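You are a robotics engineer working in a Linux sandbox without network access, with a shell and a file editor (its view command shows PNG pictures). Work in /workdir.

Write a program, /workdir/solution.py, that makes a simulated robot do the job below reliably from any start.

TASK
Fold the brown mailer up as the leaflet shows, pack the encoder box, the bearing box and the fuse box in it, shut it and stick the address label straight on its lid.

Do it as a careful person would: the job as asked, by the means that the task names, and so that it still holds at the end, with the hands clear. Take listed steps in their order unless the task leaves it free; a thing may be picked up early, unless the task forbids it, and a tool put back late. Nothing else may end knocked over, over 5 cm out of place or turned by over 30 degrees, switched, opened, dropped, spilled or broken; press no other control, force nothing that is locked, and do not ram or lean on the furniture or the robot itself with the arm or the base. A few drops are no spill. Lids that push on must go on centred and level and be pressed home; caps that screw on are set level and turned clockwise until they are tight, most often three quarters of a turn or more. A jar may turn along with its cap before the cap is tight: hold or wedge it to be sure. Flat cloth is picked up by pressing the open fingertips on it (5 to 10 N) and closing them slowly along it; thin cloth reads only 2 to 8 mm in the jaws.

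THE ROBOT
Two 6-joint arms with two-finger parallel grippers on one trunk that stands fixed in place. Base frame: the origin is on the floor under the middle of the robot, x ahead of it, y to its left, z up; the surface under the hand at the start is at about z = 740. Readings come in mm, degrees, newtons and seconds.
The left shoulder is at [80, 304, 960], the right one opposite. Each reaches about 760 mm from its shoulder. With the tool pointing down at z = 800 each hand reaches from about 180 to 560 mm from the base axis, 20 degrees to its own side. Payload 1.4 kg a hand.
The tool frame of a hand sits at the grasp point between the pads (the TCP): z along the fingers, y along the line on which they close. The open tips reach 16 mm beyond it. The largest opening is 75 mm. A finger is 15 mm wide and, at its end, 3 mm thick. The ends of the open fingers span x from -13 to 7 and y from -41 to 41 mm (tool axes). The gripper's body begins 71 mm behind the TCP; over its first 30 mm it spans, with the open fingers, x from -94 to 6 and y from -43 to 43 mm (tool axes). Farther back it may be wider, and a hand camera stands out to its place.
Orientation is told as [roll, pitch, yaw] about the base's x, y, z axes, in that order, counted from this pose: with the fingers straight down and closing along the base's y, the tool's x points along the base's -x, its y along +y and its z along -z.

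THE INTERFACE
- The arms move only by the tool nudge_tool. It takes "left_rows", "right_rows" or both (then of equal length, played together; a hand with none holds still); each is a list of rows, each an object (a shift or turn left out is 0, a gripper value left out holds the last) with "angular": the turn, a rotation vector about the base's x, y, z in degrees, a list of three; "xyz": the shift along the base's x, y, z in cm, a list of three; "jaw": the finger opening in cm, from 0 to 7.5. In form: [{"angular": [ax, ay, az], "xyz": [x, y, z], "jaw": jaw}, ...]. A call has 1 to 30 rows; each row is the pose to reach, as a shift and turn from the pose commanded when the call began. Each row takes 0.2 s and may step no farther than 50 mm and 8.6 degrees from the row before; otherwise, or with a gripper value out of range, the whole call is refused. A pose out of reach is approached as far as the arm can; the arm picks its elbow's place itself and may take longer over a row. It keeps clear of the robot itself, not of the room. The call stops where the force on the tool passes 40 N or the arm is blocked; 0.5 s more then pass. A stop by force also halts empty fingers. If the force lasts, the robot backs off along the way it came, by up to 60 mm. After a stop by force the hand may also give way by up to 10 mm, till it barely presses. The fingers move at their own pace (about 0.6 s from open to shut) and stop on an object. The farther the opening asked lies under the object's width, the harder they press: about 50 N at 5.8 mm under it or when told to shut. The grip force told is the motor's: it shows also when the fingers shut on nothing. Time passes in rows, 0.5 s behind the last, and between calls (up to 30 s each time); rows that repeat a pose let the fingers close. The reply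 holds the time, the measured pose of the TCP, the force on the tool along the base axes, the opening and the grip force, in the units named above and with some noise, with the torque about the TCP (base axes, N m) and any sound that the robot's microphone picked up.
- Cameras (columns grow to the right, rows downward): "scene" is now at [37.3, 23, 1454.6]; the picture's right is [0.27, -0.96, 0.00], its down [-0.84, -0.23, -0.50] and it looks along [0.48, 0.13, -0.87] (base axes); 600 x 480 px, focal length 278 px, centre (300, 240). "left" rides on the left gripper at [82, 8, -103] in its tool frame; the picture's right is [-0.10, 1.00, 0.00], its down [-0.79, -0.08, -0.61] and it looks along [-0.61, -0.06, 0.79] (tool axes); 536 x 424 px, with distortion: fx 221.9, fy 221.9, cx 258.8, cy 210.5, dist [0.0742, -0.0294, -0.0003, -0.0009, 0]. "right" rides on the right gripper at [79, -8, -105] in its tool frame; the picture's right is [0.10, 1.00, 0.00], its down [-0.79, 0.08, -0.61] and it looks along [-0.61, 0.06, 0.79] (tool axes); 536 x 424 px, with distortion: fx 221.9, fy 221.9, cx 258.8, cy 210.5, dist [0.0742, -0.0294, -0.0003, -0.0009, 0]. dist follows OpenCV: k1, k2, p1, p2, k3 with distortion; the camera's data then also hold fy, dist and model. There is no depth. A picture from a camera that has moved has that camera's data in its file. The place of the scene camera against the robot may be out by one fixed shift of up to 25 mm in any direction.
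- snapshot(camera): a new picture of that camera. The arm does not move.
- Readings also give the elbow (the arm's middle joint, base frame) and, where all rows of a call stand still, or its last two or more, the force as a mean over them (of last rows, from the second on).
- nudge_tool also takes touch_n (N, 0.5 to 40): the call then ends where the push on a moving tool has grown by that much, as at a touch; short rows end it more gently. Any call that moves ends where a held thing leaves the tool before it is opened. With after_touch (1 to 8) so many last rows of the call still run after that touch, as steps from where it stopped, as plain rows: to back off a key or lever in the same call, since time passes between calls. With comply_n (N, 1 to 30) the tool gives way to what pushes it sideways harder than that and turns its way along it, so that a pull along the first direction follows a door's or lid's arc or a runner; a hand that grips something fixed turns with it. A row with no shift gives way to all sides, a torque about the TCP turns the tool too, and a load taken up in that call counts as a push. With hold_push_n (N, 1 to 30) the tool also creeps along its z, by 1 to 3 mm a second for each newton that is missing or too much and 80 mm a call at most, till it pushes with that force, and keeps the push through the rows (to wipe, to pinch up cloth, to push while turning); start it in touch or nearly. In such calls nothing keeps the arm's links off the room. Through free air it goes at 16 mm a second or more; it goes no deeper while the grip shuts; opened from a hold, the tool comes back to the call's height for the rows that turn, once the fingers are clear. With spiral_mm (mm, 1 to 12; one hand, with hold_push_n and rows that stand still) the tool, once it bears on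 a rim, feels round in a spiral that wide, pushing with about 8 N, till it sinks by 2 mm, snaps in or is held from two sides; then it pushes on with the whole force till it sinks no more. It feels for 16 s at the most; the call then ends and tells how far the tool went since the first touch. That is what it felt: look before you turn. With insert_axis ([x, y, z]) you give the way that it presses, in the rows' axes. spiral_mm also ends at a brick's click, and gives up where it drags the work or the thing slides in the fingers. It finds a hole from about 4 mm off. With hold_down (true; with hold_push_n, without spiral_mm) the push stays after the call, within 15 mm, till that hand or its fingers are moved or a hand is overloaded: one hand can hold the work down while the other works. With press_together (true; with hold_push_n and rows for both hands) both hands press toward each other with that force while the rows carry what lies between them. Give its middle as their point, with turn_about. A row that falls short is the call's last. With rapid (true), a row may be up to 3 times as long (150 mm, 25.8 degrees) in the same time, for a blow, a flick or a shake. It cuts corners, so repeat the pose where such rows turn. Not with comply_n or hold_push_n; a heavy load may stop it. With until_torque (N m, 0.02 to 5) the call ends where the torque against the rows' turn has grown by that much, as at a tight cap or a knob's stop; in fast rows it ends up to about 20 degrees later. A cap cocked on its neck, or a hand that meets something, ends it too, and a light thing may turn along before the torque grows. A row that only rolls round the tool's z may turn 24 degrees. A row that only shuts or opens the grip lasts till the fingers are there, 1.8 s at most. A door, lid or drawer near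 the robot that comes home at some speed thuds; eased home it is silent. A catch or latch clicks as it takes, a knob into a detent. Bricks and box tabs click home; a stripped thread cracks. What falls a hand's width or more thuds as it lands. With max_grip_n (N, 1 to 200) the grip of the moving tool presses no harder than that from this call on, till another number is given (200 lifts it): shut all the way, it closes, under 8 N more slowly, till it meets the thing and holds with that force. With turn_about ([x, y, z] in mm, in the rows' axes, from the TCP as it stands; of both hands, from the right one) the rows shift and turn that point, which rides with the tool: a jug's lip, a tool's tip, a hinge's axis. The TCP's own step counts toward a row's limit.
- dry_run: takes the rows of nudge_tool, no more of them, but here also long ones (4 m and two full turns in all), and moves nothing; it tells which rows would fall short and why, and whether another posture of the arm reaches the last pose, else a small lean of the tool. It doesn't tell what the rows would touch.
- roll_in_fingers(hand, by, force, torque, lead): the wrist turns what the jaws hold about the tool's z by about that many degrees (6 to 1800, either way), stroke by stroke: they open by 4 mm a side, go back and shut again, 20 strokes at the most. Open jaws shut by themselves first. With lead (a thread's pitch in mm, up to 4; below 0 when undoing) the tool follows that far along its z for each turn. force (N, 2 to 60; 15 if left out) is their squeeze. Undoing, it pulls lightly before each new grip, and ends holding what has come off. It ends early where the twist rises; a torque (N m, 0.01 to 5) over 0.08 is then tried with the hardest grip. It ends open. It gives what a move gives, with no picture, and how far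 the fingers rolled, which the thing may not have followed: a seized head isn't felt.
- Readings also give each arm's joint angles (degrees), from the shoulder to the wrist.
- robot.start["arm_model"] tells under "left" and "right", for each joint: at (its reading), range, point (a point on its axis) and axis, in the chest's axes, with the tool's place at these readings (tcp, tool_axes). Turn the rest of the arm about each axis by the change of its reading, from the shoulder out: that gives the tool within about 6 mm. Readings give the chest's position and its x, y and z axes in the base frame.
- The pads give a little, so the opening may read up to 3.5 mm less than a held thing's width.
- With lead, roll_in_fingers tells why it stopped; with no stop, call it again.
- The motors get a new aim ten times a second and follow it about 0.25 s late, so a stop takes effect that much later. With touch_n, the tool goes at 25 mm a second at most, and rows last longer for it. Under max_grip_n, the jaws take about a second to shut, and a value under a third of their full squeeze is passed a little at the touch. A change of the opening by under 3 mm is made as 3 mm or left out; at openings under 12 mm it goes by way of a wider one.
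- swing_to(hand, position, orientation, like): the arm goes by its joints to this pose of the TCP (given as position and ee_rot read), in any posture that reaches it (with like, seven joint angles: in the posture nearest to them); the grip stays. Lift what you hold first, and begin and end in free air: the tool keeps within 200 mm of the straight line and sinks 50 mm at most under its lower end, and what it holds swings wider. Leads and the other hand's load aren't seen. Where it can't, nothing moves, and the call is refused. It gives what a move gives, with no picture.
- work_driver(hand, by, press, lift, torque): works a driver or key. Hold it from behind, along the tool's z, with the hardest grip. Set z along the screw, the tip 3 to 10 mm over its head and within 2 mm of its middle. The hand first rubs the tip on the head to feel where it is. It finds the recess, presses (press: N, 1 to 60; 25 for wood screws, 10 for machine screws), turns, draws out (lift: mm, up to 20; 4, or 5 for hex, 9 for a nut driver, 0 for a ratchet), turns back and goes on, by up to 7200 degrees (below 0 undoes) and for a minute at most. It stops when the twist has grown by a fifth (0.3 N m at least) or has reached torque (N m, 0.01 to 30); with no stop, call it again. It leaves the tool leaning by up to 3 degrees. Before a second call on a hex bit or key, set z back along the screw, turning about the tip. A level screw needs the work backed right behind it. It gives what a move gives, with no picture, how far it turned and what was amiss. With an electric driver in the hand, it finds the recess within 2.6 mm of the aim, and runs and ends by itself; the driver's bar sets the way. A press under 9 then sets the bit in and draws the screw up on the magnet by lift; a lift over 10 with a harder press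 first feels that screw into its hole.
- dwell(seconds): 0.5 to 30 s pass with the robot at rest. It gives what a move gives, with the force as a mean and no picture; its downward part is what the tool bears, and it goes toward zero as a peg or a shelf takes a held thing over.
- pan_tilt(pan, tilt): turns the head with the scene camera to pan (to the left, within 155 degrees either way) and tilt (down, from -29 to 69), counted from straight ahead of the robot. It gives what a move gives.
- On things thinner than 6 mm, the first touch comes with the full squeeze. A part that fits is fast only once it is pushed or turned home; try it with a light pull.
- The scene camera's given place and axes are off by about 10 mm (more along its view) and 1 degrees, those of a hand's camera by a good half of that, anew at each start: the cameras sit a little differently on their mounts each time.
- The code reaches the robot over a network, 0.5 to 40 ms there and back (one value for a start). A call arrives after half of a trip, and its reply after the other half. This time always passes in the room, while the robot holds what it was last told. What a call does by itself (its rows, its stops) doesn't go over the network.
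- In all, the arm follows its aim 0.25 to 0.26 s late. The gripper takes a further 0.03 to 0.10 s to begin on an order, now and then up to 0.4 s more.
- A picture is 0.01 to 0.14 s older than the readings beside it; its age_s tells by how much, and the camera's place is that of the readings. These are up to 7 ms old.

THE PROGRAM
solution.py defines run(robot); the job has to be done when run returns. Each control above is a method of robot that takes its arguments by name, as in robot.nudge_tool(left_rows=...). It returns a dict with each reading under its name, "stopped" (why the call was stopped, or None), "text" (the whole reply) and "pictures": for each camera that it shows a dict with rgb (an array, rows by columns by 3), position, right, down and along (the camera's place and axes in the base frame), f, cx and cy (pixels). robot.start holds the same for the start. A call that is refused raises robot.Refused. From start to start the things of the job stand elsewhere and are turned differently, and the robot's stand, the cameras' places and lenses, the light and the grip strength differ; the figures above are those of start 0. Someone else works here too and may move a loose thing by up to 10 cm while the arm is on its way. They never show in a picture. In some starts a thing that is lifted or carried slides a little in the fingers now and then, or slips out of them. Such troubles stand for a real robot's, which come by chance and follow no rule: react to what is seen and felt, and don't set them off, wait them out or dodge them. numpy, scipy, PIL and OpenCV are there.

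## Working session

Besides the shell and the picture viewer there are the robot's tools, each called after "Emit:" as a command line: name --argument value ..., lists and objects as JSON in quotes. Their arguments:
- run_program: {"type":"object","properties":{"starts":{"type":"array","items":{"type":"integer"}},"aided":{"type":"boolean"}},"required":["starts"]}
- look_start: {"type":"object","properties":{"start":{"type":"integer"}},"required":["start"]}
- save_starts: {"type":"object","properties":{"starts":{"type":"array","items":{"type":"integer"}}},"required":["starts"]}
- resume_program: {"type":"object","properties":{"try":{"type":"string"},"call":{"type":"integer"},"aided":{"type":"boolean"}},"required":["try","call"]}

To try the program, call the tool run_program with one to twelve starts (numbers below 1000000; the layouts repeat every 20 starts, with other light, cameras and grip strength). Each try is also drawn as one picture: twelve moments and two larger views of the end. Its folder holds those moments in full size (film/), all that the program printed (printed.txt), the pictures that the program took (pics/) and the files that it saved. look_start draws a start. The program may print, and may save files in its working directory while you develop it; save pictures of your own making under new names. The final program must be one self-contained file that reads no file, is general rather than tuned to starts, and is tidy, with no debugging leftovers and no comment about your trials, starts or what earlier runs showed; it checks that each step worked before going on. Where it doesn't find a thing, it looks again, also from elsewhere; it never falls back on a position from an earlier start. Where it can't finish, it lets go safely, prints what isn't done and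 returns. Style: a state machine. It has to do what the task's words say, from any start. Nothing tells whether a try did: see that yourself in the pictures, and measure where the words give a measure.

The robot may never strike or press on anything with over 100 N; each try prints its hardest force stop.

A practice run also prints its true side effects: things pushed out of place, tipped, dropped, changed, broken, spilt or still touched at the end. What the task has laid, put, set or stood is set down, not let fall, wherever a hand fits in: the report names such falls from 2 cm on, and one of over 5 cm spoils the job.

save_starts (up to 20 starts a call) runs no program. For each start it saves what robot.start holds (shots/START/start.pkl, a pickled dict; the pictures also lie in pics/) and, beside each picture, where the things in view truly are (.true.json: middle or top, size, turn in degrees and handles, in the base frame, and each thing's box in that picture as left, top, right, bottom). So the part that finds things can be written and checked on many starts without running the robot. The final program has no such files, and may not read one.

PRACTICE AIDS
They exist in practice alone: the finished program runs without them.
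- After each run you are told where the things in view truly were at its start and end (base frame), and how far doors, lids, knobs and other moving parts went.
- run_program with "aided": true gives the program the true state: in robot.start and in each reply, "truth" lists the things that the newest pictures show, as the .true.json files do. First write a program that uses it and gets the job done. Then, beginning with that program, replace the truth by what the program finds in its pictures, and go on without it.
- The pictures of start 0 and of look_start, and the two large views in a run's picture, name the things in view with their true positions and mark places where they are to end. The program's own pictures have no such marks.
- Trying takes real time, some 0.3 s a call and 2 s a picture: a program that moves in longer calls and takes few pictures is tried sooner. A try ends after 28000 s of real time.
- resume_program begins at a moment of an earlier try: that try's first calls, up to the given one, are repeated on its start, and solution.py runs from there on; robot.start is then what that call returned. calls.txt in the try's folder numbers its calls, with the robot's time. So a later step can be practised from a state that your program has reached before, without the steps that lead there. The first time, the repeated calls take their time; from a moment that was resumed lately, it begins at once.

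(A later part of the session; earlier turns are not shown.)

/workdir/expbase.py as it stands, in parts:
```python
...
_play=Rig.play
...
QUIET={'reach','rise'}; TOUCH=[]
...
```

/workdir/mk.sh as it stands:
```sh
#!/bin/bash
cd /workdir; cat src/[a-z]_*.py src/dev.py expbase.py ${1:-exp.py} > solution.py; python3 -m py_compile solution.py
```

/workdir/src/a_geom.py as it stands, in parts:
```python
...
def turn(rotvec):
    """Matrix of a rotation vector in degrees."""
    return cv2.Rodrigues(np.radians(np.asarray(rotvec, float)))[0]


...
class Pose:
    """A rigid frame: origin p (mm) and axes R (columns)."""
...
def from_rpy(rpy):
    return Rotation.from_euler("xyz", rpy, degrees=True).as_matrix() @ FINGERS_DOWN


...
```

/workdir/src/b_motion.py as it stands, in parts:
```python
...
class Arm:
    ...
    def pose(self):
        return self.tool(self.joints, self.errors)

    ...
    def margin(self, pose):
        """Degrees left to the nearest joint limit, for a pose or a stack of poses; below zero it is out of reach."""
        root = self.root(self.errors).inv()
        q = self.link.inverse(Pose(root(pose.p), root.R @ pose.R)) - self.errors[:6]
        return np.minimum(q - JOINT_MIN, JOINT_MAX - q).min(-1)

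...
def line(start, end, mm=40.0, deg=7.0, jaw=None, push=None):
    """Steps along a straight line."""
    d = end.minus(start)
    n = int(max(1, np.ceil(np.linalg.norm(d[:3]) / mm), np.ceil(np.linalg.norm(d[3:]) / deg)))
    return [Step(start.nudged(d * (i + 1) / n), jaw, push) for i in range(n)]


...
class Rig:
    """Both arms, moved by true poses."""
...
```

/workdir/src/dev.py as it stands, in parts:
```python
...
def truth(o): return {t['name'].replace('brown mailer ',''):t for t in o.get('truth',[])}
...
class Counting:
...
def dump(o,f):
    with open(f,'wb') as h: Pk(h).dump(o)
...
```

View /workdir/v/a.png

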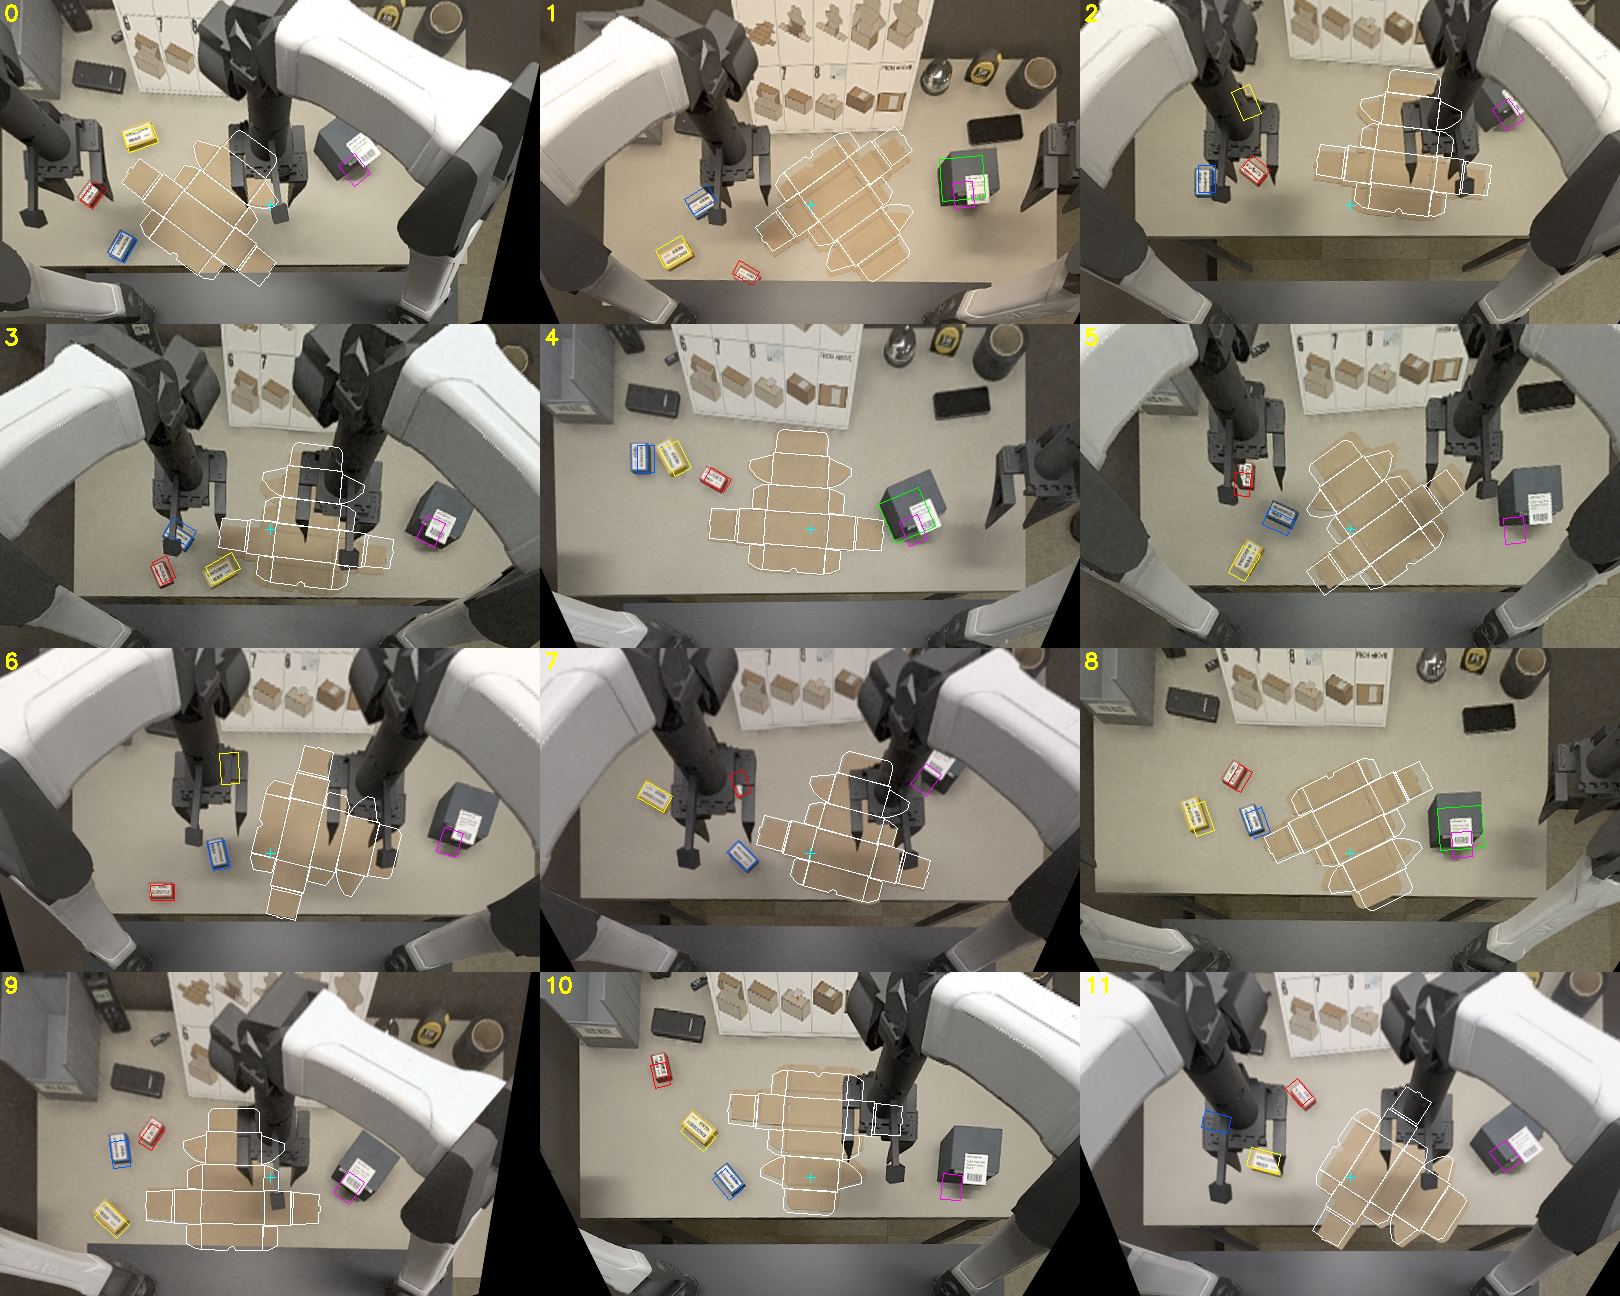

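View /workdir/v/b.png

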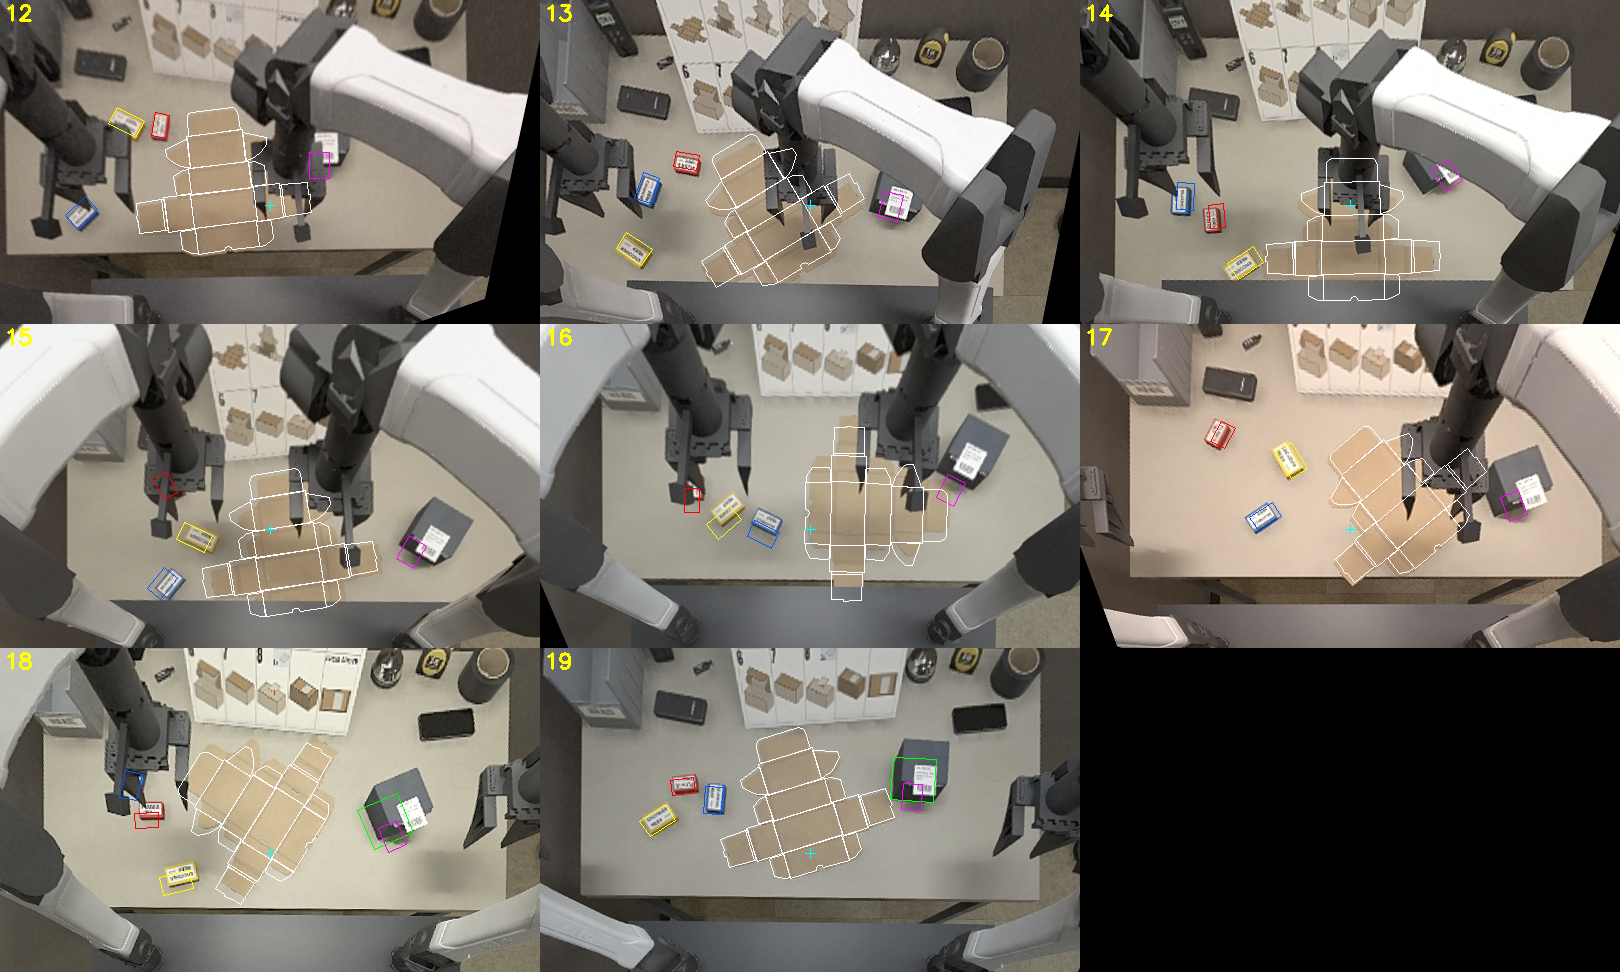

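```bash
cd /workdir && cat > exp.py <<'EOF'
def main(robot):
    robot=Counting(robot); rig=Rig(robot); QUIET.add('main')
    park={a:Pose([255,-a.link.sign*520,950],turn(Z*-a.link.sign*35)@from_rpy([0,-10,0])) for a in rig.arms.values()}
    print([a.margin(p) for a,p in park.items()],[a.pose.p for a in park])
    _play(rig,{a:line(a.goal,park[a]) for a in park})
    o=robot.pan_tilt(pan=0,tilt=60); print(list(o.get('pictures',{})))
    o=robot.snapshot(camera='scene'); dump((o['pictures']['scene'],truth(o)),'survey.pkl')
    if 0: return
    a=rig.left; P=Pose([330,200,900],turn(Z*-10)@from_rpy([0,-20,0])@turn(Z*100)); print(a.margin(P))
EOF
./mk.sh; grep -c . runs/146_start4/calls.txt; head -3 runs/146_start4/calls.txt
```

```text
395
1 2.0 s nudge_tool
2 4.5 s nudge_tool
3 4.6 s snapshot
```

Emit:
run_program --starts '[0,1,2,3,4,5,6,7,8,9]' --aided true

```text
start 0: the program ran to its end; ended at 5 s after 3 calls; force stops 0; side effects: none; picture: runs/147_start0/film.png
truly, at the start (base frame, mm): brown mailer middle [333.0, 198.0, 741.0], turned -127.0 degrees; encoder box middle [566.0, 359.0, 748.0], turned -72.0 degrees; brown mailer inside top [337.0, 195.0, 743.0], turned -127.0 degrees; bearing box middle [263.0, 408.0, 748.0], turned 150.0 degrees; fuse box middle [409.0, 492.0, 748.0], turned -36.0 degrees; address label middle [480.0, -233.0, 815.0], turned -52.0 degrees; brown mailer left front ear middle [332.0, 331.0, 741.0], turned to -0.0 degrees (shut 90.0, open 0.0); brown mailer right inner wall middle [211.0, 35.0, 741.0], turned to -0.0 degrees (shut 90.0, open 0.0); brown mailer front wall middle [267.0, 247.0, 741.0], turned to -0.0 degrees (shut 90.0, open 0.0); brown mailer right wall top middle [234.0, 66.0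, 741.0], turned to -0.0 degrees (shut 90.0, open 0.0); brown mailer left outer wall middle [409.0, 298.0, 741.0], turned to -0.0 degrees (shut 90.0, open 0.0); brown mailer right back ear middle [335.0, 65.0, 741.0], turned to 0.0 degrees (shut 90.0, open 0.0); brown mailer right outer wall middle [258.0, 98.0, 741.0], turned to -0.0 degrees (shut 90.0, open 0.0); brown mailer left wall top middle [432.0, 330.0, 741.0], turned to -0.0 degrees (shut 90.0, open 0.0); brown mailer left inner wall middle [456.0, 361.0, 741.0], turned to -0.0 degrees (shut 90.0, open 0.0); brown mailer right lid wing middle [402.0, 17.0, 741.0], turned to 0.0 degrees (shut 90.0, open 0.0)
truly, at the end (base frame, mm): brown mailer middle [333.0, 198.0, 741.0], turned -127.0 degrees; encoder box middle [566.0, 359.0, 748.0], turned -72.0 degrees; brown mailer inside top [337.0, 195.0, 743.0], turned -127.0 degrees; bearing box middle [263.0, 408.0, 748.0], turned 150.0 degrees; fuse box middle [409.0, 492.0, 748.0], turned -36.0 degrees; address label middle [480.0, -233.0, 815.0], turned -52.0 degrees; brown mailer left front ear middle [332.0, 331.0, 741.0], turned to -0.0 degrees (shut 90.0, open 0.0); brown mailer left inner wall middle [456.0, 361.0, 741.0], turned to -0.0 degrees (shut 90.0, open 0.0); brown mailer left wall top middle [432.0, 330.0, 741.0], turned to -0.0 degrees (shut 90.0, open 0.0); brown mailer left outer wall middle [409.0, 298.0, 741.0], turned to -0.0 degrees (shut 90.0, open 0.0); brown mailer front wall middle [267.0, 247.0, 741.0], turned to -0.0 degrees (shut 90.0, open 0.0); brown mailer left back ear middle [462.0, 233.0, 741.0], turned to 0.0 degrees (shut 90.0, open 0.0); brown mailer right front ear middle [205.0, 162.0, 741.0], turned to -0.0 degrees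 (shut 90.0, open 0.0); label feeder middle [517.0, -204.0, 777.0], turned -52.0 degrees
truly, parts that move: brown mailer left front ear turns from 90 (shut) to 0 (open) degrees: -0 at the start, -0 to -0 on the way, -0 at the end; brown mailer right inner wall turns from 90 (shut) to 0 (open) degrees: -0 at the start, -0 to -0 on the way, -0 at the end; brown mailer front wall turns from 90 (shut) to 0 (open) degrees: -0 at the start, -0 to -0 on the way, -0 at the end; brown mailer right wall top turns from 90 (shut) to 0 (open) degrees: -0 at the start, -0 to -0 on the way, -0 at the end; brown mailer left outer wall turns from 90 (shut) to 0 (open) degrees: -0 at the start, -0 to -0 on the way, -0 at the end; brown mailer right back ear turns from 90 (shut) to 0 (open) degrees: 0 at the start, 0 to 0 on the way, 0 at the end; brown mailer right outer wall turns from 90 (shut) to 0 (open) degrees: -0 at the start, -0 to -0 on the way, -0 at the end; brown mailer left wall top turns from 90 (shut) to 0 (open) degrees: -0 at the start, -0 to -0 on the way, -0 at the end
[np.float64(28.05691962639304), np.float64(28.05691962639304)] [array([296.3, 360. , 954.5]), array([268.9,  16.1, 976.8])]
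[]
40.11488423102824

start 1: the program ran to its end; ended at 4 s after 3 calls; force stops 0; side effects: none; picture: runs/147_start1/film.png
truly, at the start (base frame, mm): brown mailer middle [427.0, -65.0, 741.0], turned 126.0 degrees; encoder box middle [253.0, 381.0, 748.0], turned 120.0 degrees; brown mailer inside top [423.0, -68.0, 743.0], turned 126.0 degrees; bearing box middle [396.0, 306.0, 748.0], turned 122.0 degrees; fuse box middle [193.0, 179.0, 748.0], turned 61.0 degrees; address label middle [410.0, -426.0, 815.0], turned -85.0 degrees; brown mailer right inner wall middle [307.0, 100.0, 741.0], turned to -0.0 degrees (shut 90.0, open 0.0); brown mailer right wall top middle [330.0, 68.0, 741.0], turned to -0.0 degrees (shut 90.0, open 0.0); brown mailer right outer wall middle [353.0, 36.0, 741.0], turned to -0.0 degrees (shut 90.0, open 0.0); brown mailer right front ear middle [431.0, 68.0, 741.0], turned to -0.0 degrees (shut 90.0, open 0.0); brown mailer right back ear middle [299.0, -28.0, 741.0], turned to 0.0 degrees (shut 90.0, open 0.0); label feeder middle [456.0, -422.0, 777.0], turned -85.0 degrees; brown mailer right lid wing middle [234.0, -77.0, 741.0], turned to 0.0 degrees (shut 90.0, open 0.0); brown mailer front wall middle [494.0, -17.0, 741.0], turned to -0.0 degrees (shut 90.0, open 0.0); brown mailer back wall middle [359.0, -114.0, 741.0], turned to -0.0 degrees (shut 90.0, open 0.0); brown mailer left lid wing middle [355.0, -245.0, 741.0], turned to 0.0 degrees (shut 90.0, open 0.0)
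truly, at the end (base frame, mm): brown mailer middle [427.0, -65.0, 741.0], turned 126.0 degrees; encoder box middle [253.0, 381.0, 748.0], turned 120.0 degrees; brown mailer inside top [423.0, -68.0, 743.0], turned 126.0 degrees; bearing box middle [396.0, 306.0, 748.0], turned 122.0 degrees; fuse box middle [193.0, 179.0, 748.0], turned 61.0 degrees; address label middle [410.0, -426.0, 815.0], turned -85.0 degrees; label feeder middle [456.0, -422.0, 777.0], turned -85.0 degrees; brown mailer left lid wing middle [355.0, -245.0, 741.0], turned to 0.0 degrees (shut 90.0, open 0.0); brown mailer tuck flap middle [231.0, -207.0, 741.0], turned to -0.0 degrees (shut 90.0, open 0.0); brown mailer lid middle [293.0, -162.0, 741.0], turned to -0.0 degrees (shut 90.0, open 0.0); brown mailer left back ear middle [422.0, -198.0, 741.0], turned to 0.0 degrees (shut 90.0, open 0.0); mobile phone middle [620.0, -520.0, 744.0], turned 7.0 degrees
truly, parts that move: brown mailer right inner wall turns from 90 (shut) to 0 (open) degrees: -0 at the start, -0 to -0 on the way, -0 at the end; brown mailer right wall top turns from 90 (shut) to 0 (open) degrees: -0 at the start, -0 to -0 on the way, -0 at the end; brown mailer right outer wall turns from 90 (shut) to 0 (open) degrees: -0 at the start, -0 to -0 on the way, -0 at the end; brown mailer right front ear turns from 90 (shut) to 0 (open) degrees: -0 at the start, -0 to -0 on the way, -0 at the end; brown mailer right back ear turns from 90 (shut) to 0 (open) degrees: 0 at the start, 0 to 0 on the way, 0 at the end; brown mailer right lid wing turns from 90 (shut) to 0 (open) degrees: 0 at the start, 0 to 0 on the way, 0 at the end; brown mailer front wall turns from 90 (shut) to 0 (open) degrees: -0 at the start, -0 to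 -0 on the way, -0 at the end; brown mailer back wall turns from 90 (shut) to 0 (open) degrees: -0 at the start, -0 to -0 on the way, -0 at the end
[np.float64(28.05691962639304), np.float64(28.05691962639304)] [array([306.4, 130.9, 955.3]), array([ 275.1, -442.2, 1001.7])]
[]
40.11488423102824

start 2: the program ran to its end; ended at 4 s after 3 calls; force stops 0; side effects: none; picture: runs/147_start2/film.png
truly, at the start (base frame, mm): brown mailer middle [479.0, -148.0, 741.0], turned -97.0 degrees; encoder box middle [666.0, 289.0, 748.0], turned -157.0 degrees; brown mailer inside top [483.0, -149.0, 743.0], turned -97.0 degrees; bearing box middle [454.0, 398.0, 748.0], turned 180.0 degrees; fuse box middle [482.0, 261.0, 748.0], turned -129.0 degrees; address label middle [633.0, -437.0, 815.0], turned -56.0 degrees; brown mailer front wall middle [397.0, -138.0, 741.0], turned to -0.0 degrees (shut 90.0, open 0.0); brown mailer right front ear middle [386.0, -243.0, 741.0], turned to -0.0 degrees (shut 90.0, open 0.0); brown mailer right outer wall middle [464.0, -272.0, 741.0], turned to -0.0 degrees (shut 90.0, open 0.0); brown mailer left front ear middle [411.0, -34.0, 741.0], turned to -0.0 degrees (shut 90.0, open 0.0); brown mailer right wall top middle [459.0, -312.0, 741.0], turned to -0.0 degrees (shut 90.0, open 0.0); brown mailer left inner wall middle [504.0, 54.0, 741.0], turned to -0.0 degrees (shut 90.0, open 0.0); brown mailer left outer wall middle [494.0, -24.0, 741.0], turned to -0.0 degrees (shut 90.0, open 0.0); brown mailer right inner wall middle [455.0, -351.0, 741.0], turned to -0.0 degrees (shut 90.0, open 0.0); brown mailer back wall middle [562.0, -158.0, 741.0], turned to -0.0 degrees (shut 90.0, open 0.0);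 brown mailer right back ear middle [547.0, -263.0, 741.0], turned to 0.0 degrees (shut 90.0, open 0.0)
truly, at the end (base frame, mm): brown mailer middle [479.0, -148.0, 741.0], turned -97.0 degrees; encoder box middle [666.0, 289.0, 748.0], turned -157.0 degrees; brown mailer inside top [483.0, -149.0, 743.0], turned -97.0 degrees; bearing box middle [454.0, 398.0, 748.0], turned 180.0 degrees; fuse box middle [482.0, 261.0, 748.0], turned -129.0 degrees; address label middle [633.0, -437.0, 815.0], turned -56.0 degrees; brown mailer right inner wall middle [455.0, -351.0, 741.0], turned to -0.0 degrees (shut 90.0, open 0.0); brown mailer right wall top middle [459.0, -312.0, 741.0], turned to -0.0 degrees (shut 90.0, open 0.0); brown mailer right front ear middle [386.0, -243.0, 741.0], turned to -0.0 degrees (shut 90.0, open 0.0); brown mailer right outer wall middle [464.0, -272.0, 741.0], turned to -0.0 degrees (shut 90.0, open 0.0); brown mailer right back ear middle [547.0, -263.0, 741.0], turned to 0.0 degrees (shut 90.0, open 0.0)
truly, parts that move: brown mailer front wall turns from 90 (shut) to 0 (open) degrees: -0 at the start, -0 to -0 on the way, -0 at the end; brown mailer right front ear turns from 90 (shut) to 0 (open) degrees: -0 at the start, -0 to -0 on the way, -0 at the end; brown mailer right outer wall turns from 90 (shut) to 0 (open) degrees: -0 at the start, -0 to -0 on the way, -0 at the end; brown mailer left front ear turns from 90 (shut) to 0 (open) degrees: -0 at the start, -0 to -0 on the way, -0 at the end; brown mailer right wall top turns from 90 (shut) to 0 (open) degrees: -0 at the start, -0 to -0 on the way, -0 at the end; brown mailer left inner wall turns from 90 (shut) to 0 (open) degrees: -0 at the start, -0 to -0 on the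 way, -0 at the end; brown mailer left outer wall turns from 90 (shut) to 0 (open) degrees: -0 at the start, -0 to -0 on the way, -0 at the end; brown mailer right inner wall turns from 90 (shut) to 0 (open) degrees: -0 at the start, -0 to -0 on the way, -0 at the end
[np.float64(28.05691962639304), np.float64(28.05691962639304)] [array([351.7, 184.2, 956.7]), array([ 355.2, -168.7,  956.6])]
[]
40.11488423102824

start 3: the program ran to its end; ended at 4 s after 3 calls; force stops 0; side effects: none; picture: runs/147_start3/film.png
truly, at the start (base frame, mm): brown mailer middle [342.0, -99.0, 741.0], turned -97.0 degrees; encoder box middle [274.0, 132.0, 748.0], turned -60.0 degrees; brown mailer inside top [346.0, -99.0, 743.0], turned -97.0 degrees; bearing box middle [374.0, 250.0, 748.0], turned -123.0 degrees; fuse box middle [269.0, 295.0, 748.0], turned -156.0 degrees; address label middle [376.0, -446.0, 815.0], turned -115.0 degrees; brown mailer left inner wall middle [367.0, 104.0, 741.0], turned to -0.0 degrees (shut 90.0, open 0.0); brown mailer left wall top middle [362.0, 65.0, 741.0], turned to -0.0 degrees (shut 90.0, open 0.0); brown mailer left outer wall middle [358.0, 26.0, 741.0], turned to -0.0 degrees (shut 90.0, open 0.0); brown mailer left front ear middle [274.0, 16.0, 741.0], turned to -0.0 degrees (shut 90.0, open 0.0); brown mailer front wall middle [260.0, -88.0, 741.0], turned to -0.0 degrees (shut 90.0, open 0.0); brown mailer left back ear middle [436.0, -4.0, 741.0], turned to 0.0 degrees (shut 90.0, open 0.0); brown mailer right front ear middle [249.0, -193.0, 741.0], turned to -0.0 degrees (shut 90.0, open 0.0); brown mailer right outer wall middle [327.0, -223.0, 741.0], turned to -0.0 degrees (shut 90.0, open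 0.0); brown mailer right wall top middle [322.0, -262.0, 741.0], turned to -0.0 degrees (shut 90.0, open 0.0); brown mailer back wall middle [425.0, -109.0, 741.0], turned to -0.0 degrees (shut 90.0, open 0.0)
truly, at the end (base frame, mm): brown mailer middle [342.0, -99.0, 741.0], turned -97.0 degrees; encoder box middle [274.0, 132.0, 748.0], turned -60.0 degrees; brown mailer inside top [346.0, -99.0, 743.0], turned -97.0 degrees; bearing box middle [374.0, 250.0, 748.0], turned -123.0 degrees; fuse box middle [269.0, 295.0, 748.0], turned -156.0 degrees; address label middle [376.0, -446.0, 815.0], turned -115.0 degrees; label feeder middle [419.0, -466.0, 777.0], turned -115.0 degrees; brown mailer right inner wall middle [318.0, -301.0, 741.0], turned to -0.0 degrees (shut 90.0, open 0.0); brown mailer right wall top middle [322.0, -262.0, 741.0], turned to -0.0 degrees (shut 90.0, open 0.0); brown mailer right outer wall middle [327.0, -223.0, 741.0], turned to -0.0 degrees (shut 90.0, open 0.0); brown mailer right front ear middle [249.0, -193.0, 741.0], turned to -0.0 degrees (shut 90.0, open 0.0); brown mailer right back ear middle [410.0, -213.0, 741.0], turned to 0.0 degrees (shut 90.0, open 0.0); brown mailer right lid wing middle [491.0, -221.0, 741.0], turned to 0.0 degrees (shut 90.0, open 0.0)
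truly, parts that move: brown mailer left inner wall turns from 90 (shut) to 0 (open) degrees: -0 at the start, -0 to -0 on the way, -0 at the end; brown mailer left wall top turns from 90 (shut) to 0 (open) degrees: -0 at the start, -0 to -0 on the way, -0 at the end; brown mailer left outer wall turns from 90 (shut) to 0 (open) degrees: -0 at the start, -0 to -0 on the way, -0 at the end; brown mailer left front ear turns from 90 (shut) to 0 (open) degrees: -0 at the start, -0 to -0 on the way, -0 at the end; brown mailer front wall turns from 90 (shut) to 0 (open) degrees: -0 at the start, -0 to -0 on the way, -0 at the end; brown mailer left back ear turns from 90 (shut) to 0 (open) degrees: 0 at the start, 0 to 0 on the way, 0 at the end; brown mailer right front ear turns from 90 (shut) to 0 (open) degrees: -0 at the start, -0 to -0 on the way, -0 at the end; brown mailer right outer wall turns from 90 (shut) to 0 (open) degrees: -0 at the start, -0 to -0 on the way, -0 at the end
[np.float64(28.05691962639304), np.float64(28.05691962639304)] [array([306.8, 138.6, 955.2]), array([ 248.4, -109.6, 1018.6])]
[]
40.11488423102824

start 4: the program ran to its end; ended at 3 s after 3 calls; force stops 0; side effects: none; picture: runs/147_start4/film.png
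truly, at the start (base frame, mm): brown mailer middle [381.0, 39.0, 741.0], turned -94.0 degrees; encoder box middle [578.0, 373.0, 748.0], turned 28.0 degrees; brown mailer inside top [385.0, 39.0, 743.0], turned -94.0 degrees; bearing box middle [576.0, 457.0, 748.0], turned 180.0 degrees; fuse box middle [517.0, 258.0, 748.0], turned -120.0 degrees; address label middle [377.0, -287.0, 815.0], turned -67.0 degrees; label feeder middle [420.0, -268.0, 777.0], turned -67.0 degrees; brown mailer right inner wall middle [368.0, -165.0, 741.0], turned to -0.0 degrees (shut 90.0, open 0.0); brown mailer right wall top middle [371.0, -126.0, 741.0], turned to -0.0 degrees (shut 90.0, open 0.0); brown mailer right outer wall middle [373.0, -86.0, 741.0], turned to -0.0 degrees (shut 90.0, open 0.0); brown mailer right front ear middle [293.0, -61.0, 741.0], turned to -0.0 degrees (shut 90.0, open 0.0); brown mailer right back ear middle [456.0, -71.0, 741.0], turned to 0.0 degrees (shut 90.0, open 0.0); brown mailer left inner wall middle [394.0, 242.0, 741.0], turned to -0.0 degrees (shut 90.0, open 0.0); brown mailer right lid wing middle [537.0, -74.0, 741.0], turned to 0.0 degrees (shut 90.0, open 0.0)
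truly, at the end (base frame, mm): brown mailer middle [381.0, 39.0, 741.0], turned -94.0 degrees; encoder box middle [578.0, 373.0, 748.0], turned 28.0 degrees; brown mailer inside top [385.0, 39.0, 743.0], turned -94.0 degrees; bearing box middle [576.0, 457.0, 748.0], turned 180.0 degrees; fuse box middle [517.0, 258.0, 748.0], turned -120.0 degrees; address label middle [377.0, -287.0, 815.0], turned -67.0 degrees; label feeder middle [420.0, -268.0, 777.0], turned -67.0 degrees; brown mailer left inner wall middle [394.0, 242.0, 741.0], turned to -0.0 degrees (shut 90.0, open 0.0); brown mailer right inner wall middle [368.0, -165.0, 741.0], turned to -0.0 degrees (shut 90.0, open 0.0); brown mailer left wall top middle [391.0, 203.0, 741.0], turned to -0.0 degrees (shut 90.0, open 0.0); brown mailer left front ear middle [306.0, 149.0, 741.0], turned to -0.0 degrees (shut 90.0, open 0.0); brown mailer right wall top middle [371.0, -126.0, 741.0], turned to -0.0 degrees (shut 90.0, open 0.0); brown mailer left outer wall middle [389.0, 164.0, 741.0], turned to -0.0 degrees (shut 90.0, open 0.0)
truly, parts that move: brown mailer right inner wall turns from 90 (shut) to 0 (open) degrees: -0 at the start, -0 to -0 on the way, -0 at the end; brown mailer right wall top turns from 90 (shut) to 0 (open) degrees: -0 at the start, -0 to -0 on the way, -0 at the end; brown mailer right outer wall turns from 90 (shut) to 0 (open) degrees: -0 at the start, -0 to -0 on the way, -0 at the end; brown mailer right front ear turns from 90 (shut) to 0 (open) degrees: -0 at the start, -0 to -0 on the way, -0 at the end; brown mailer right back ear turns from 90 (shut) to 0 (open) degrees: 0 at the start, 0 to 0 on the way, 0 at the end; brown mailer left inner wall turns from 90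 (shut) to 0 (open) degrees: -0 at the start, -0 to -0 on the way, -0 at the end; brown mailer right lid wing turns from 90 (shut) to 0 (open) degrees: 0 at the start, 0 to 0 on the way, 0 at the end; brown mailer left wall top turns from 90 (shut) to 0 (open) degrees: -0 at the start, -0 to -0 on the way, -0 at the end
[np.float64(28.05691962639304), np.float64(28.05691962639304)] [array([253.7, 586.4, 953.2]), array([ 294.2, -399.4,  949.6])]
[]
40.11488423102824

start 5: the program ran to its end; ended at 3 s after 3 calls; force stops 0; side effects: none; picture: runs/147_start5/film.png
truly, at the start (base frame, mm): brown mailer middle [372.0, -97.0, 741.0], turned -54.0 degrees; encoder box middle [285.0, 295.0, 748.0], turned -30.0 degrees; brown mailer inside top [375.0, -94.0, 743.0], turned -54.0 degrees; bearing box middle [401.0, 200.0, 748.0], turned -115.0 degrees; fuse box middle [505.0, 299.0, 748.0], turned 177.0 degrees; address label middle [378.0, -456.0, 815.0], turned -86.0 degrees; brown mailer right front ear middle [367.0, -230.0, 741.0], turned to -0.0 degrees (shut 90.0, open 0.0); brown mailer front wall middle [305.0, -145.0, 741.0], turned to -0.0 degrees (shut 90.0, open 0.0); brown mailer right outer wall middle [445.0, -198.0, 741.0], turned to -0.0 degrees (shut 90.0, open 0.0); brown mailer right wall top middle [468.0, -231.0, 741.0], turned to -0.0 degrees (shut 90.0, open 0.0); brown mailer left lid wing middle [444.0, 82.0, 741.0], turned to 0.0 degrees (shut 90.0, open 0.0); brown mailer right back ear middle [499.0, -135.0, 741.0], turned to 0.0 degrees (shut 90.0, open 0.0); brown mailer left back ear middle [377.0, 36.0, 741.0], turned to 0.0 degrees (shut 90.0, open 0.0); brown mailer left inner wall middle [254.0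, 69.0, 741.0], turned to -0.0 degrees (shut 90.0, open 0.0); brown mailer back wall middle [440.0, -48.0, 741.0], turned to -0.0 degrees (shut 90.0, open 0.0); brown mailer right inner wall middle [490.0, -262.0, 741.0], turned to -0.0 degrees (shut 90.0, open 0.0)
truly, at the end (base frame, mm): brown mailer middle [372.0, -97.0, 741.0], turned -54.0 degrees; encoder box middle [285.0, 295.0, 748.0], turned -30.0 degrees; brown mailer inside top [375.0, -94.0, 743.0], turned -54.0 degrees; bearing box middle [401.0, 200.0, 748.0], turned -115.0 degrees; fuse box middle [505.0, 299.0, 748.0], turned 177.0 degrees; address label middle [378.0, -456.0, 815.0], turned -86.0 degrees; label feeder middle [424.0, -453.0, 777.0], turned -86.0 degrees; brown mailer right front ear middle [367.0, -230.0, 741.0], turned to -0.0 degrees (shut 90.0, open 0.0); brown mailer right inner wall middle [490.0, -262.0, 741.0], turned to -0.0 degrees (shut 90.0, open 0.0); brown mailer right wall top middle [468.0, -231.0, 741.0], turned to -0.0 degrees (shut 90.0, open 0.0); brown mailer right outer wall middle [445.0, -198.0, 741.0], turned to -0.0 degrees (shut 90.0, open 0.0); brown mailer front wall middle [305.0, -145.0, 741.0], turned to -0.0 degrees (shut 90.0, open 0.0)
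truly, parts that move: brown mailer right front ear turns from 90 (shut) to 0 (open) degrees: -0 at the start, -0 to -0 on the way, -0 at the end; brown mailer front wall turns from 90 (shut) to 0 (open) degrees: -0 at the start, -0 to -0 on the way, -0 at the end; brown mailer right outer wall turns from 90 (shut) to 0 (open) degrees: -0 at the start, -0 to -0 on the way, -0 at the end; brown mailer right wall top turns from 90 (shut) to 0 (open) degrees: -0 at the start, -0 to -0 on the way, -0 at the end; brown mailer left lid wing turns from 90 (shut) to 0 (open) degrees: 0 at the start, 0 to 0 on the way, 0 at the end; brown mailer right back ear turns from 90 (shut) to 0 (open) degrees: 0 at the start, 0 to 0 on the way, 0 at the end; brown mailer left back ear turns from 90 (shut) to 0 (open) degrees: 0 at the start, 0 to 0 on the way, 0 at the end; brown mailer left inner wall turns from 90 (shut) to 0 (open) degrees: -0 at the start, -0 to -0 on the way, -0 at the end
[np.float64(28.05691962639304), np.float64(28.05691962639304)] [array([351.7, 188.8, 956.5]), array([ 351.9, -179.3,  955.5])]
[]
40.11488423102824

start 6: the program ran to its end; ended at 4 s after 3 calls; force stops 0; side effects: none; picture: runs/147_start6/film.png
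truly, at the start (base frame, mm): brown mailer middle [438.0, -82.0, 741.0], turned 167.0 degrees; encoder box middle [616.0, 113.0, 748.0], turned -177.0 degrees; brown mailer inside top [437.0, -86.0, 743.0], turned 167.0 degrees; bearing box middle [374.0, 143.0, 748.0], turned -168.0 degrees; fuse box middle [271.0, 299.0, 748.0], turned 92.0 degrees; address label middle [411.0, -498.0, 815.0], turned -108.0 degrees; brown mailer right front ear middle [354.0, 21.0, 741.0], turned to -0.0 degrees (shut 90.0, open 0.0); brown mailer right back ear middle [317.0, -138.0, 741.0], turned to 0.0 degrees (shut 90.0, open 0.0); brown mailer right lid wing middle [301.0, -218.0, 741.0], turned to 0.0 degrees (shut 90.0, open 0.0); brown mailer right outer wall middle [316.0, -54.0, 741.0], turned to -0.0 degrees (shut 90.0, open 0.0); brown mailer right wall top middle [278.0, -45.0, 741.0], turned to -0.0 degrees (shut 90.0, open 0.0); brown mailer right inner wall middle [240.0, -36.0, 741.0], turned to -0.0 degrees (shut 90.0, open 0.0); brown mailer front wall middle [457.0, -2.0, 741.0], turned to -0.0 degrees (shut 90.0, open 0.0); brown mailer back wall middle [419.0, -163.0, 741.0], turned to -0.0 degrees (shut 90.0, open 0.0); brown mailer lid middle [401.0, -243.0, 741.0], turned to -0.0 degrees (shut 90.0, open 0.0); brown mailer tuck flap middle [384.0, -318.0, 741.0], turned to -0.0 degrees (shut 90.0, open 0.0)
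truly, at the end (base frame, mm): brown mailer middle [438.0, -82.0, 741.0], turned 167.0 degrees; encoder box middle [616.0, 113.0, 748.0], turned -177.0 degrees; brown mailer inside top [437.0, -86.0, 743.0], turned 167.0 degrees; bearing box middle [374.0, 143.0, 748.0], turned -168.0 degrees; fuse box middle [271.0, 299.0, 748.0], turned 92.0 degrees; address label middle [411.0, -498.0, 815.0], turned -108.0 degrees; label feeder middle [456.0, -512.0, 777.0], turned -108.0 degrees; brown mailer tuck flap middle [384.0, -318.0, 741.0], turned to -0.0 degrees (shut 90.0, open 0.0); brown mailer right lid wing middle [301.0, -218.0, 741.0], turned to 0.0 degrees (shut 90.0, open 0.0); brown mailer lid middle [401.0, -243.0, 741.0], turned to -0.0 degrees (shut 90.0, open 0.0); brown mailer left lid wing middle [502.0, -264.0, 741.0], turned to 0.0 degrees (shut 90.0, open 0.0); brown mailer right back ear middle [317.0, -138.0, 741.0], turned to 0.0 degrees (shut 90.0, open 0.0)
truly, parts that move: brown mailer right front ear turns from 90 (shut) to 0 (open) degrees: -0 at the start, -0 to -0 on the way, -0 at the end; brown mailer right back ear turns from 90 (shut) to 0 (open) degrees: 0 at the start, 0 to 0 on the way, 0 at the end; brown mailer right lid wing turns from 90 (shut) to 0 (open) degrees: 0 at the start, 0 to 0 on the way, 0 at the end; brown mailer right outer wall turns from 90 (shut) to 0 (open) degrees: -0 at the start, -0 to -0 on the way, -0 at the end; brown mailer right wall top turns from 90 (shut) to 0 (open) degrees: -0 at the start, -0 to -0 on the way, -0 at the end; brown mailer right inner wall turns from 90 (shut) to 0 (open) degrees: -0 at the start, -0 to -0 on the way, -0 at the end; brown mailer front wall turns from 90 (shut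) to 0 (open) degrees: -0 at the start, -0 to -0 on the way, -0 at the end; brown mailer back wall turns from 90 (shut) to 0 (open) degrees: -0 at the start, -0 to -0 on the way, -0 at the end
[np.float64(28.05691962639304), np.float64(28.05691962639304)] [array([320.3,  92.9, 957. ]), array([ 290.8, -161.3,  983.3])]
[]
40.11488423102824

start 7: the program ran to its end; ended at 4 s after 3 calls; force stops 0; side effects: none; picture: runs/147_start7/film.png
truly, at the start (base frame, mm): brown mailer middle [384.0, -92.0, 741.0], turned -105.0 degrees; encoder box middle [537.0, 432.0, 748.0], turned 60.0 degrees; brown mailer inside top [388.0, -93.0, 743.0], turned -105.0 degrees; bearing box middle [373.0, 190.0, 748.0], turned -135.0 degrees; fuse box middle [573.0, 194.0, 748.0], turned -161.0 degrees; address label middle [585.0, -320.0, 815.0], turned -125.0 degrees; brown mailer right front ear middle [278.0, -173.0, 741.0], turned to -0.0 degrees (shut 90.0, open 0.0); brown mailer front wall middle [304.0, -71.0, 741.0], turned to -0.0 degrees (shut 90.0, open 0.0); brown mailer right outer wall middle [352.0, -213.0, 741.0], turned to -0.0 degrees (shut 90.0, open 0.0); brown mailer right wall top middle [341.0, -252.0, 741.0], turned to -0.0 degrees (shut 90.0, open 0.0); brown mailer right back ear middle [435.0, -215.0, 741.0], turned to 0.0 degrees (shut 90.0, open 0.0); brown mailer back wall middle [464.0, -114.0, 741.0], turned to -0.0 degrees (shut 90.0, open 0.0); brown mailer left front ear middle [333.0, 30.0, 741.0], turned to -0.0 degrees (shut 90.0, open 0.0); brown mailer right inner wall middle [331.0, -289.0, 741.0], turned to -0.0 degrees (shut 90.0, open 0.0); brown mailer left outer wall middle [416.0, 28.0, 741.0], turned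 to -0.0 degrees (shut 90.0, open 0.0); brown mailer left back ear middle [490.0, -12.0, 741.0], turned to 0.0 degrees (shut 90.0, open 0.0)
truly, at the end (base frame, mm): brown mailer middle [384.0, -92.0, 741.0], turned -105.0 degrees; encoder box middle [537.0, 432.0, 748.0], turned 60.0 degrees; brown mailer inside top [388.0, -93.0, 743.0], turned -105.0 degrees; bearing box middle [373.0, 190.0, 748.0], turned -135.0 degrees; fuse box middle [573.0, 194.0, 748.0], turned -161.0 degrees; address label middle [585.0, -320.0, 815.0], turned -125.0 degrees; brown mailer right inner wall middle [331.0, -289.0, 741.0], turned to -0.0 degrees (shut 90.0, open 0.0); brown mailer right wall top middle [341.0, -252.0, 741.0], turned to -0.0 degrees (shut 90.0, open 0.0); brown mailer right outer wall middle [352.0, -213.0, 741.0], turned to -0.0 degrees (shut 90.0, open 0.0); brown mailer right front ear middle [278.0, -173.0, 741.0], turned to -0.0 degrees (shut 90.0, open 0.0); brown mailer right back ear middle [435.0, -215.0, 741.0], turned to 0.0 degrees (shut 90.0, open 0.0); brown mailer right lid wing middle [515.0, -234.0, 741.0], turned to 0.0 degrees (shut 90.0, open 0.0); label feeder middle [624.0, -346.0, 777.0], turned -125.0 degrees
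truly, parts that move: brown mailer right front ear turns from 90 (shut) to 0 (open) degrees: -0 at the start, -0 to -0 on the way, -0 at the end; brown mailer front wall turns from 90 (shut) to 0 (open) degrees: -0 at the start, -0 to -0 on the way, -0 at the end; brown mailer right outer wall turns from 90 (shut) to 0 (open) degrees: -0 at the start, -0 to -0 on the way, -0 at the end; brown mailer right wall top turns from 90 (shut) to 0 (open) degrees: -0 at the start, -0 to -0 on the way, -0 at the end; brown mailer right back ear turns from 90 (shut) to 0 (open) degrees: 0 at the start, 0 to 0 on the way, 0 at the end; brown mailer back wall turns from 90 (shut) to 0 (open) degrees: -0 at the start, -0 to -0 on the way, -0 at the end; brown mailer left front ear turns from 90 (shut) to 0 (open) degrees: -0 at the start, -0 to -0 on the way, -0 at the end; brown mailer right inner wall turns from 90 (shut) to 0 (open) degrees: -0 at the start, -0 to -0 on the way, -0 at the end
[np.float64(28.05691962639304), np.float64(28.05691962639304)] [array([ 294.6,  157. , 1007. ]), array([ 307.4, -124.7,  955.9])]
[]
40.11488423102824

start 8: the program ran to its end; ended at 3 s after 3 calls; force stops 0; side effects: none; picture: runs/147_start8/film.png
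truly, at the start (base frame, mm): brown mailer middle [494.0, 6.0, 741.0], turned 116.0 degrees; encoder box middle [477.0, 416.0, 748.0], turned 19.0 degrees; brown mailer inside top [491.0, 4.0, 743.0], turned 116.0 degrees; bearing box middle [465.0, 257.0, 748.0], turned 20.0 degrees; fuse box middle [589.0, 306.0, 748.0], turned 149.0 degrees; address label middle [405.0, -310.0, 815.0], turned -86.0 degrees; label feeder middle [452.0, -307.0, 777.0], turned -86.0 degrees; brown mailer left lid wing middle [392.0, -158.0, 741.0], turned to 0.0 degrees (shut 90.0, open 0.0); brown mailer left back ear middle [466.0, -124.0, 741.0], turned to 0.0 degrees (shut 90.0, open 0.0); brown mailer left inner wall middle [582.0, -178.0, 741.0], turned to -0.0 degrees (shut 90.0, open 0.0); brown mailer tuck flap middle [276.0, -98.0, 741.0], turned to -0.0 degrees (shut 90.0, open 0.0); brown mailer left wall top middle [565.0, -143.0, 741.0], turned to -0.0 degrees (shut 90.0, open 0.0); brown mailer right inner wall middle [406.0, 190.0, 741.0], turned to -0.0 degrees (shut 90.0, open 0.0)
truly, at the end (base frame, mm): brown mailer middle [494.0, 6.0, 741.0], turned 116.0 degrees; encoder box middle [477.0, 416.0, 748.0], turned 19.0 degrees; brown mailer inside top [491.0, 4.0, 743.0], turned 116.0 degrees; bearing box middle [465.0, 257.0, 748.0], turned 20.0 degrees; fuse box middle [589.0, 306.0, 748.0], turned 149.0 degrees; address label middle [405.0, -310.0, 815.0], turned -86.0 degrees; label feeder middle [452.0, -307.0, 777.0], turned -86.0 degrees; brown mailer right inner wall middle [406.0, 190.0, 741.0], turned to -0.0 degrees (shut 90.0, open 0.0); brown mailer left lid wing middle [392.0, -158.0, 741.0], turned to 0.0 degrees (shut 90.0, open 0.0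)
truly, parts that move: brown mailer left lid wing turns from 90 (shut) to 0 (open) degrees: 0 at the start, 0 to 0 on the way, 0 at the end; brown mailer left back ear turns from 90 (shut) to 0 (open) degrees: 0 at the start, 0 to 0 on the way, 0 at the end; brown mailer left inner wall turns from 90 (shut) to 0 (open) degrees: -0 at the start, -0 to -0 on the way, -0 at the end; brown mailer tuck flap turns from 90 (shut) to 0 (open) degrees: -0 at the start, -0 to -0 on the way, -0 at the end; brown mailer left wall top turns from 90 (shut) to 0 (open) degrees: -0 at the start, -0 to -0 on the way, -0 at the end; brown mailer right inner wall turns from 90 (shut) to 0 (open) degrees: -0 at the start, -0 to -0 on the way, -0 at the end
[np.float64(28.05691962639304), np.float64(28.05691962639304)] [array([ 228.6,  501.1, 1006. ]), array([ 364.6, -467.8,  955.1])]
[]
40.11488423102824

start 9: the program ran to its end; ended at 5 s after 3 calls; force stops 0; side effects: none; picture: runs/147_start9/film.png
truly, at the start (base frame, mm): brown mailer middle [297.0, 105.0, 741.0], turned -91.0 degrees; encoder box middle [259.0, 439.0, 748.0], turned -134.0 degrees; brown mailer inside top [301.0, 105.0, 743.0], turned -91.0 degrees; bearing box middle [445.0, 417.0, 748.0], turned 8.0 degrees; fuse box middle [493.0, 330.0, 748.0], turned 146.0 degrees; address label middle [352.0, -218.0, 815.0], turned -124.0 degrees; brown mailer right outer wall middle [294.0, -20.0, 741.0], turned to -0.0 degrees (shut 90.0, open 0.0); brown mailer right front ear middle [213.0, 1.0, 741.0], turned to -0.0 degrees (shut 90.0, open 0.0); brown mailer right wall top middle [293.0, -60.0, 741.0], turned to -0.0 degrees (shut 90.0, open 0.0); brown mailer right back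 ear middle [376.0, -2.0, 741.0], turned to 0.0 degrees (shut 90.0, open 0.0); brown mailer right inner wall middle [293.0, -99.0, 741.0], turned to -0.0 degrees (shut 90.0, open 0.0); brown mailer front wall middle [214.0, 107.0, 741.0], turned to -0.0 degrees (shut 90.0, open 0.0); brown mailer back wall middle [380.0, 103.0, 741.0], turned to -0.0 degrees (shut 90.0, open 0.0); brown mailer right lid wing middle [457.0, -2.0, 741.0], turned to 0.0 degrees (shut 90.0, open 0.0); brown mailer lid middle [461.0, 102.0, 741.0], turned to -0.0 degrees (shut 90.0, open 0.0); brown mailer left front ear middle [218.0, 212.0, 741.0], turned to -0.0 degrees (shut 90.0, open 0.0)
truly, at the end (base frame, mm): brown mailer middle [297.0, 105.0, 741.0], turned -91.0 degrees; encoder box middle [259.0, 439.0, 748.0], turned -134.0 degrees; brown mailer inside top [301.0, 105.0, 743.0], turned -91.0 degrees; bearing box middle [445.0, 417.0, 748.0], turned 8.0 degrees; fuse box middle [493.0, 330.0, 748.0], turned 146.0 degrees; address label middle [352.0, -218.0, 815.0], turned -124.0 degrees; brown mailer left inner wall middle [301.0, 309.0, 741.0], turned to -0.0 degrees (shut 90.0, open 0.0); brown mailer left wall top middle [300.0, 270.0, 741.0], turned to -0.0 degrees (shut 90.0, open 0.0); label feeder middle [391.0, -244.0, 777.0], turned -124.0 degrees; brown mailer left outer wall middle [299.0, 230.0, 741.0], turned to -0.0 degrees (shut 90.0, open 0.0); brown mailer left front ear middle [218.0, 212.0, 741.0], turned to -0.0 degrees (shut 90.0, open 0.0); brown mailer left back ear middle [380.0, 209.0, 741.0], turned to 0.0 degrees (shut 90.0, open 0.0); mobile phone middle [620.0, -470.0, 744.0], turned 7.0 degrees; brown mailer left lid wing middle [462.0, 205.0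, 741.0], turned to 0.0 degrees (shut 90.0, open 0.0)
truly, parts that move: brown mailer right outer wall turns from 90 (shut) to 0 (open) degrees: -0 at the start, -0 to -0 on the way, -0 at the end; brown mailer right front ear turns from 90 (shut) to 0 (open) degrees: -0 at the start, -0 to -0 on the way, -0 at the end; brown mailer right wall top turns from 90 (shut) to 0 (open) degrees: -0 at the start, -0 to -0 on the way, -0 at the end; brown mailer right back ear turns from 90 (shut) to 0 (open) degrees: 0 at the start, 0 to 0 on the way, 0 at the end; brown mailer right inner wall turns from 90 (shut) to 0 (open) degrees: -0 at the start, -0 to -0 on the way, -0 at the end; brown mailer front wall turns from 90 (shut) to 0 (open) degrees: -0 at the start, -0 to -0 on the way, -0 at the end; brown mailer back wall turns from 90 (shut) to 0 (open) degrees: -0 at the start, -0 to -0 on the way, -0 at the end; brown mailer right lid wing turns from 90 (shut) to 0 (open) degrees: 0 at the start, 0 to 0 on the way, 0 at the end
[np.float64(28.05691962639304), np.float64(28.05691962639304)] [array([192.4, 620.4, 953.5]), array([270.1,  13.5, 955.7])]
[]
40.11488423102824
```

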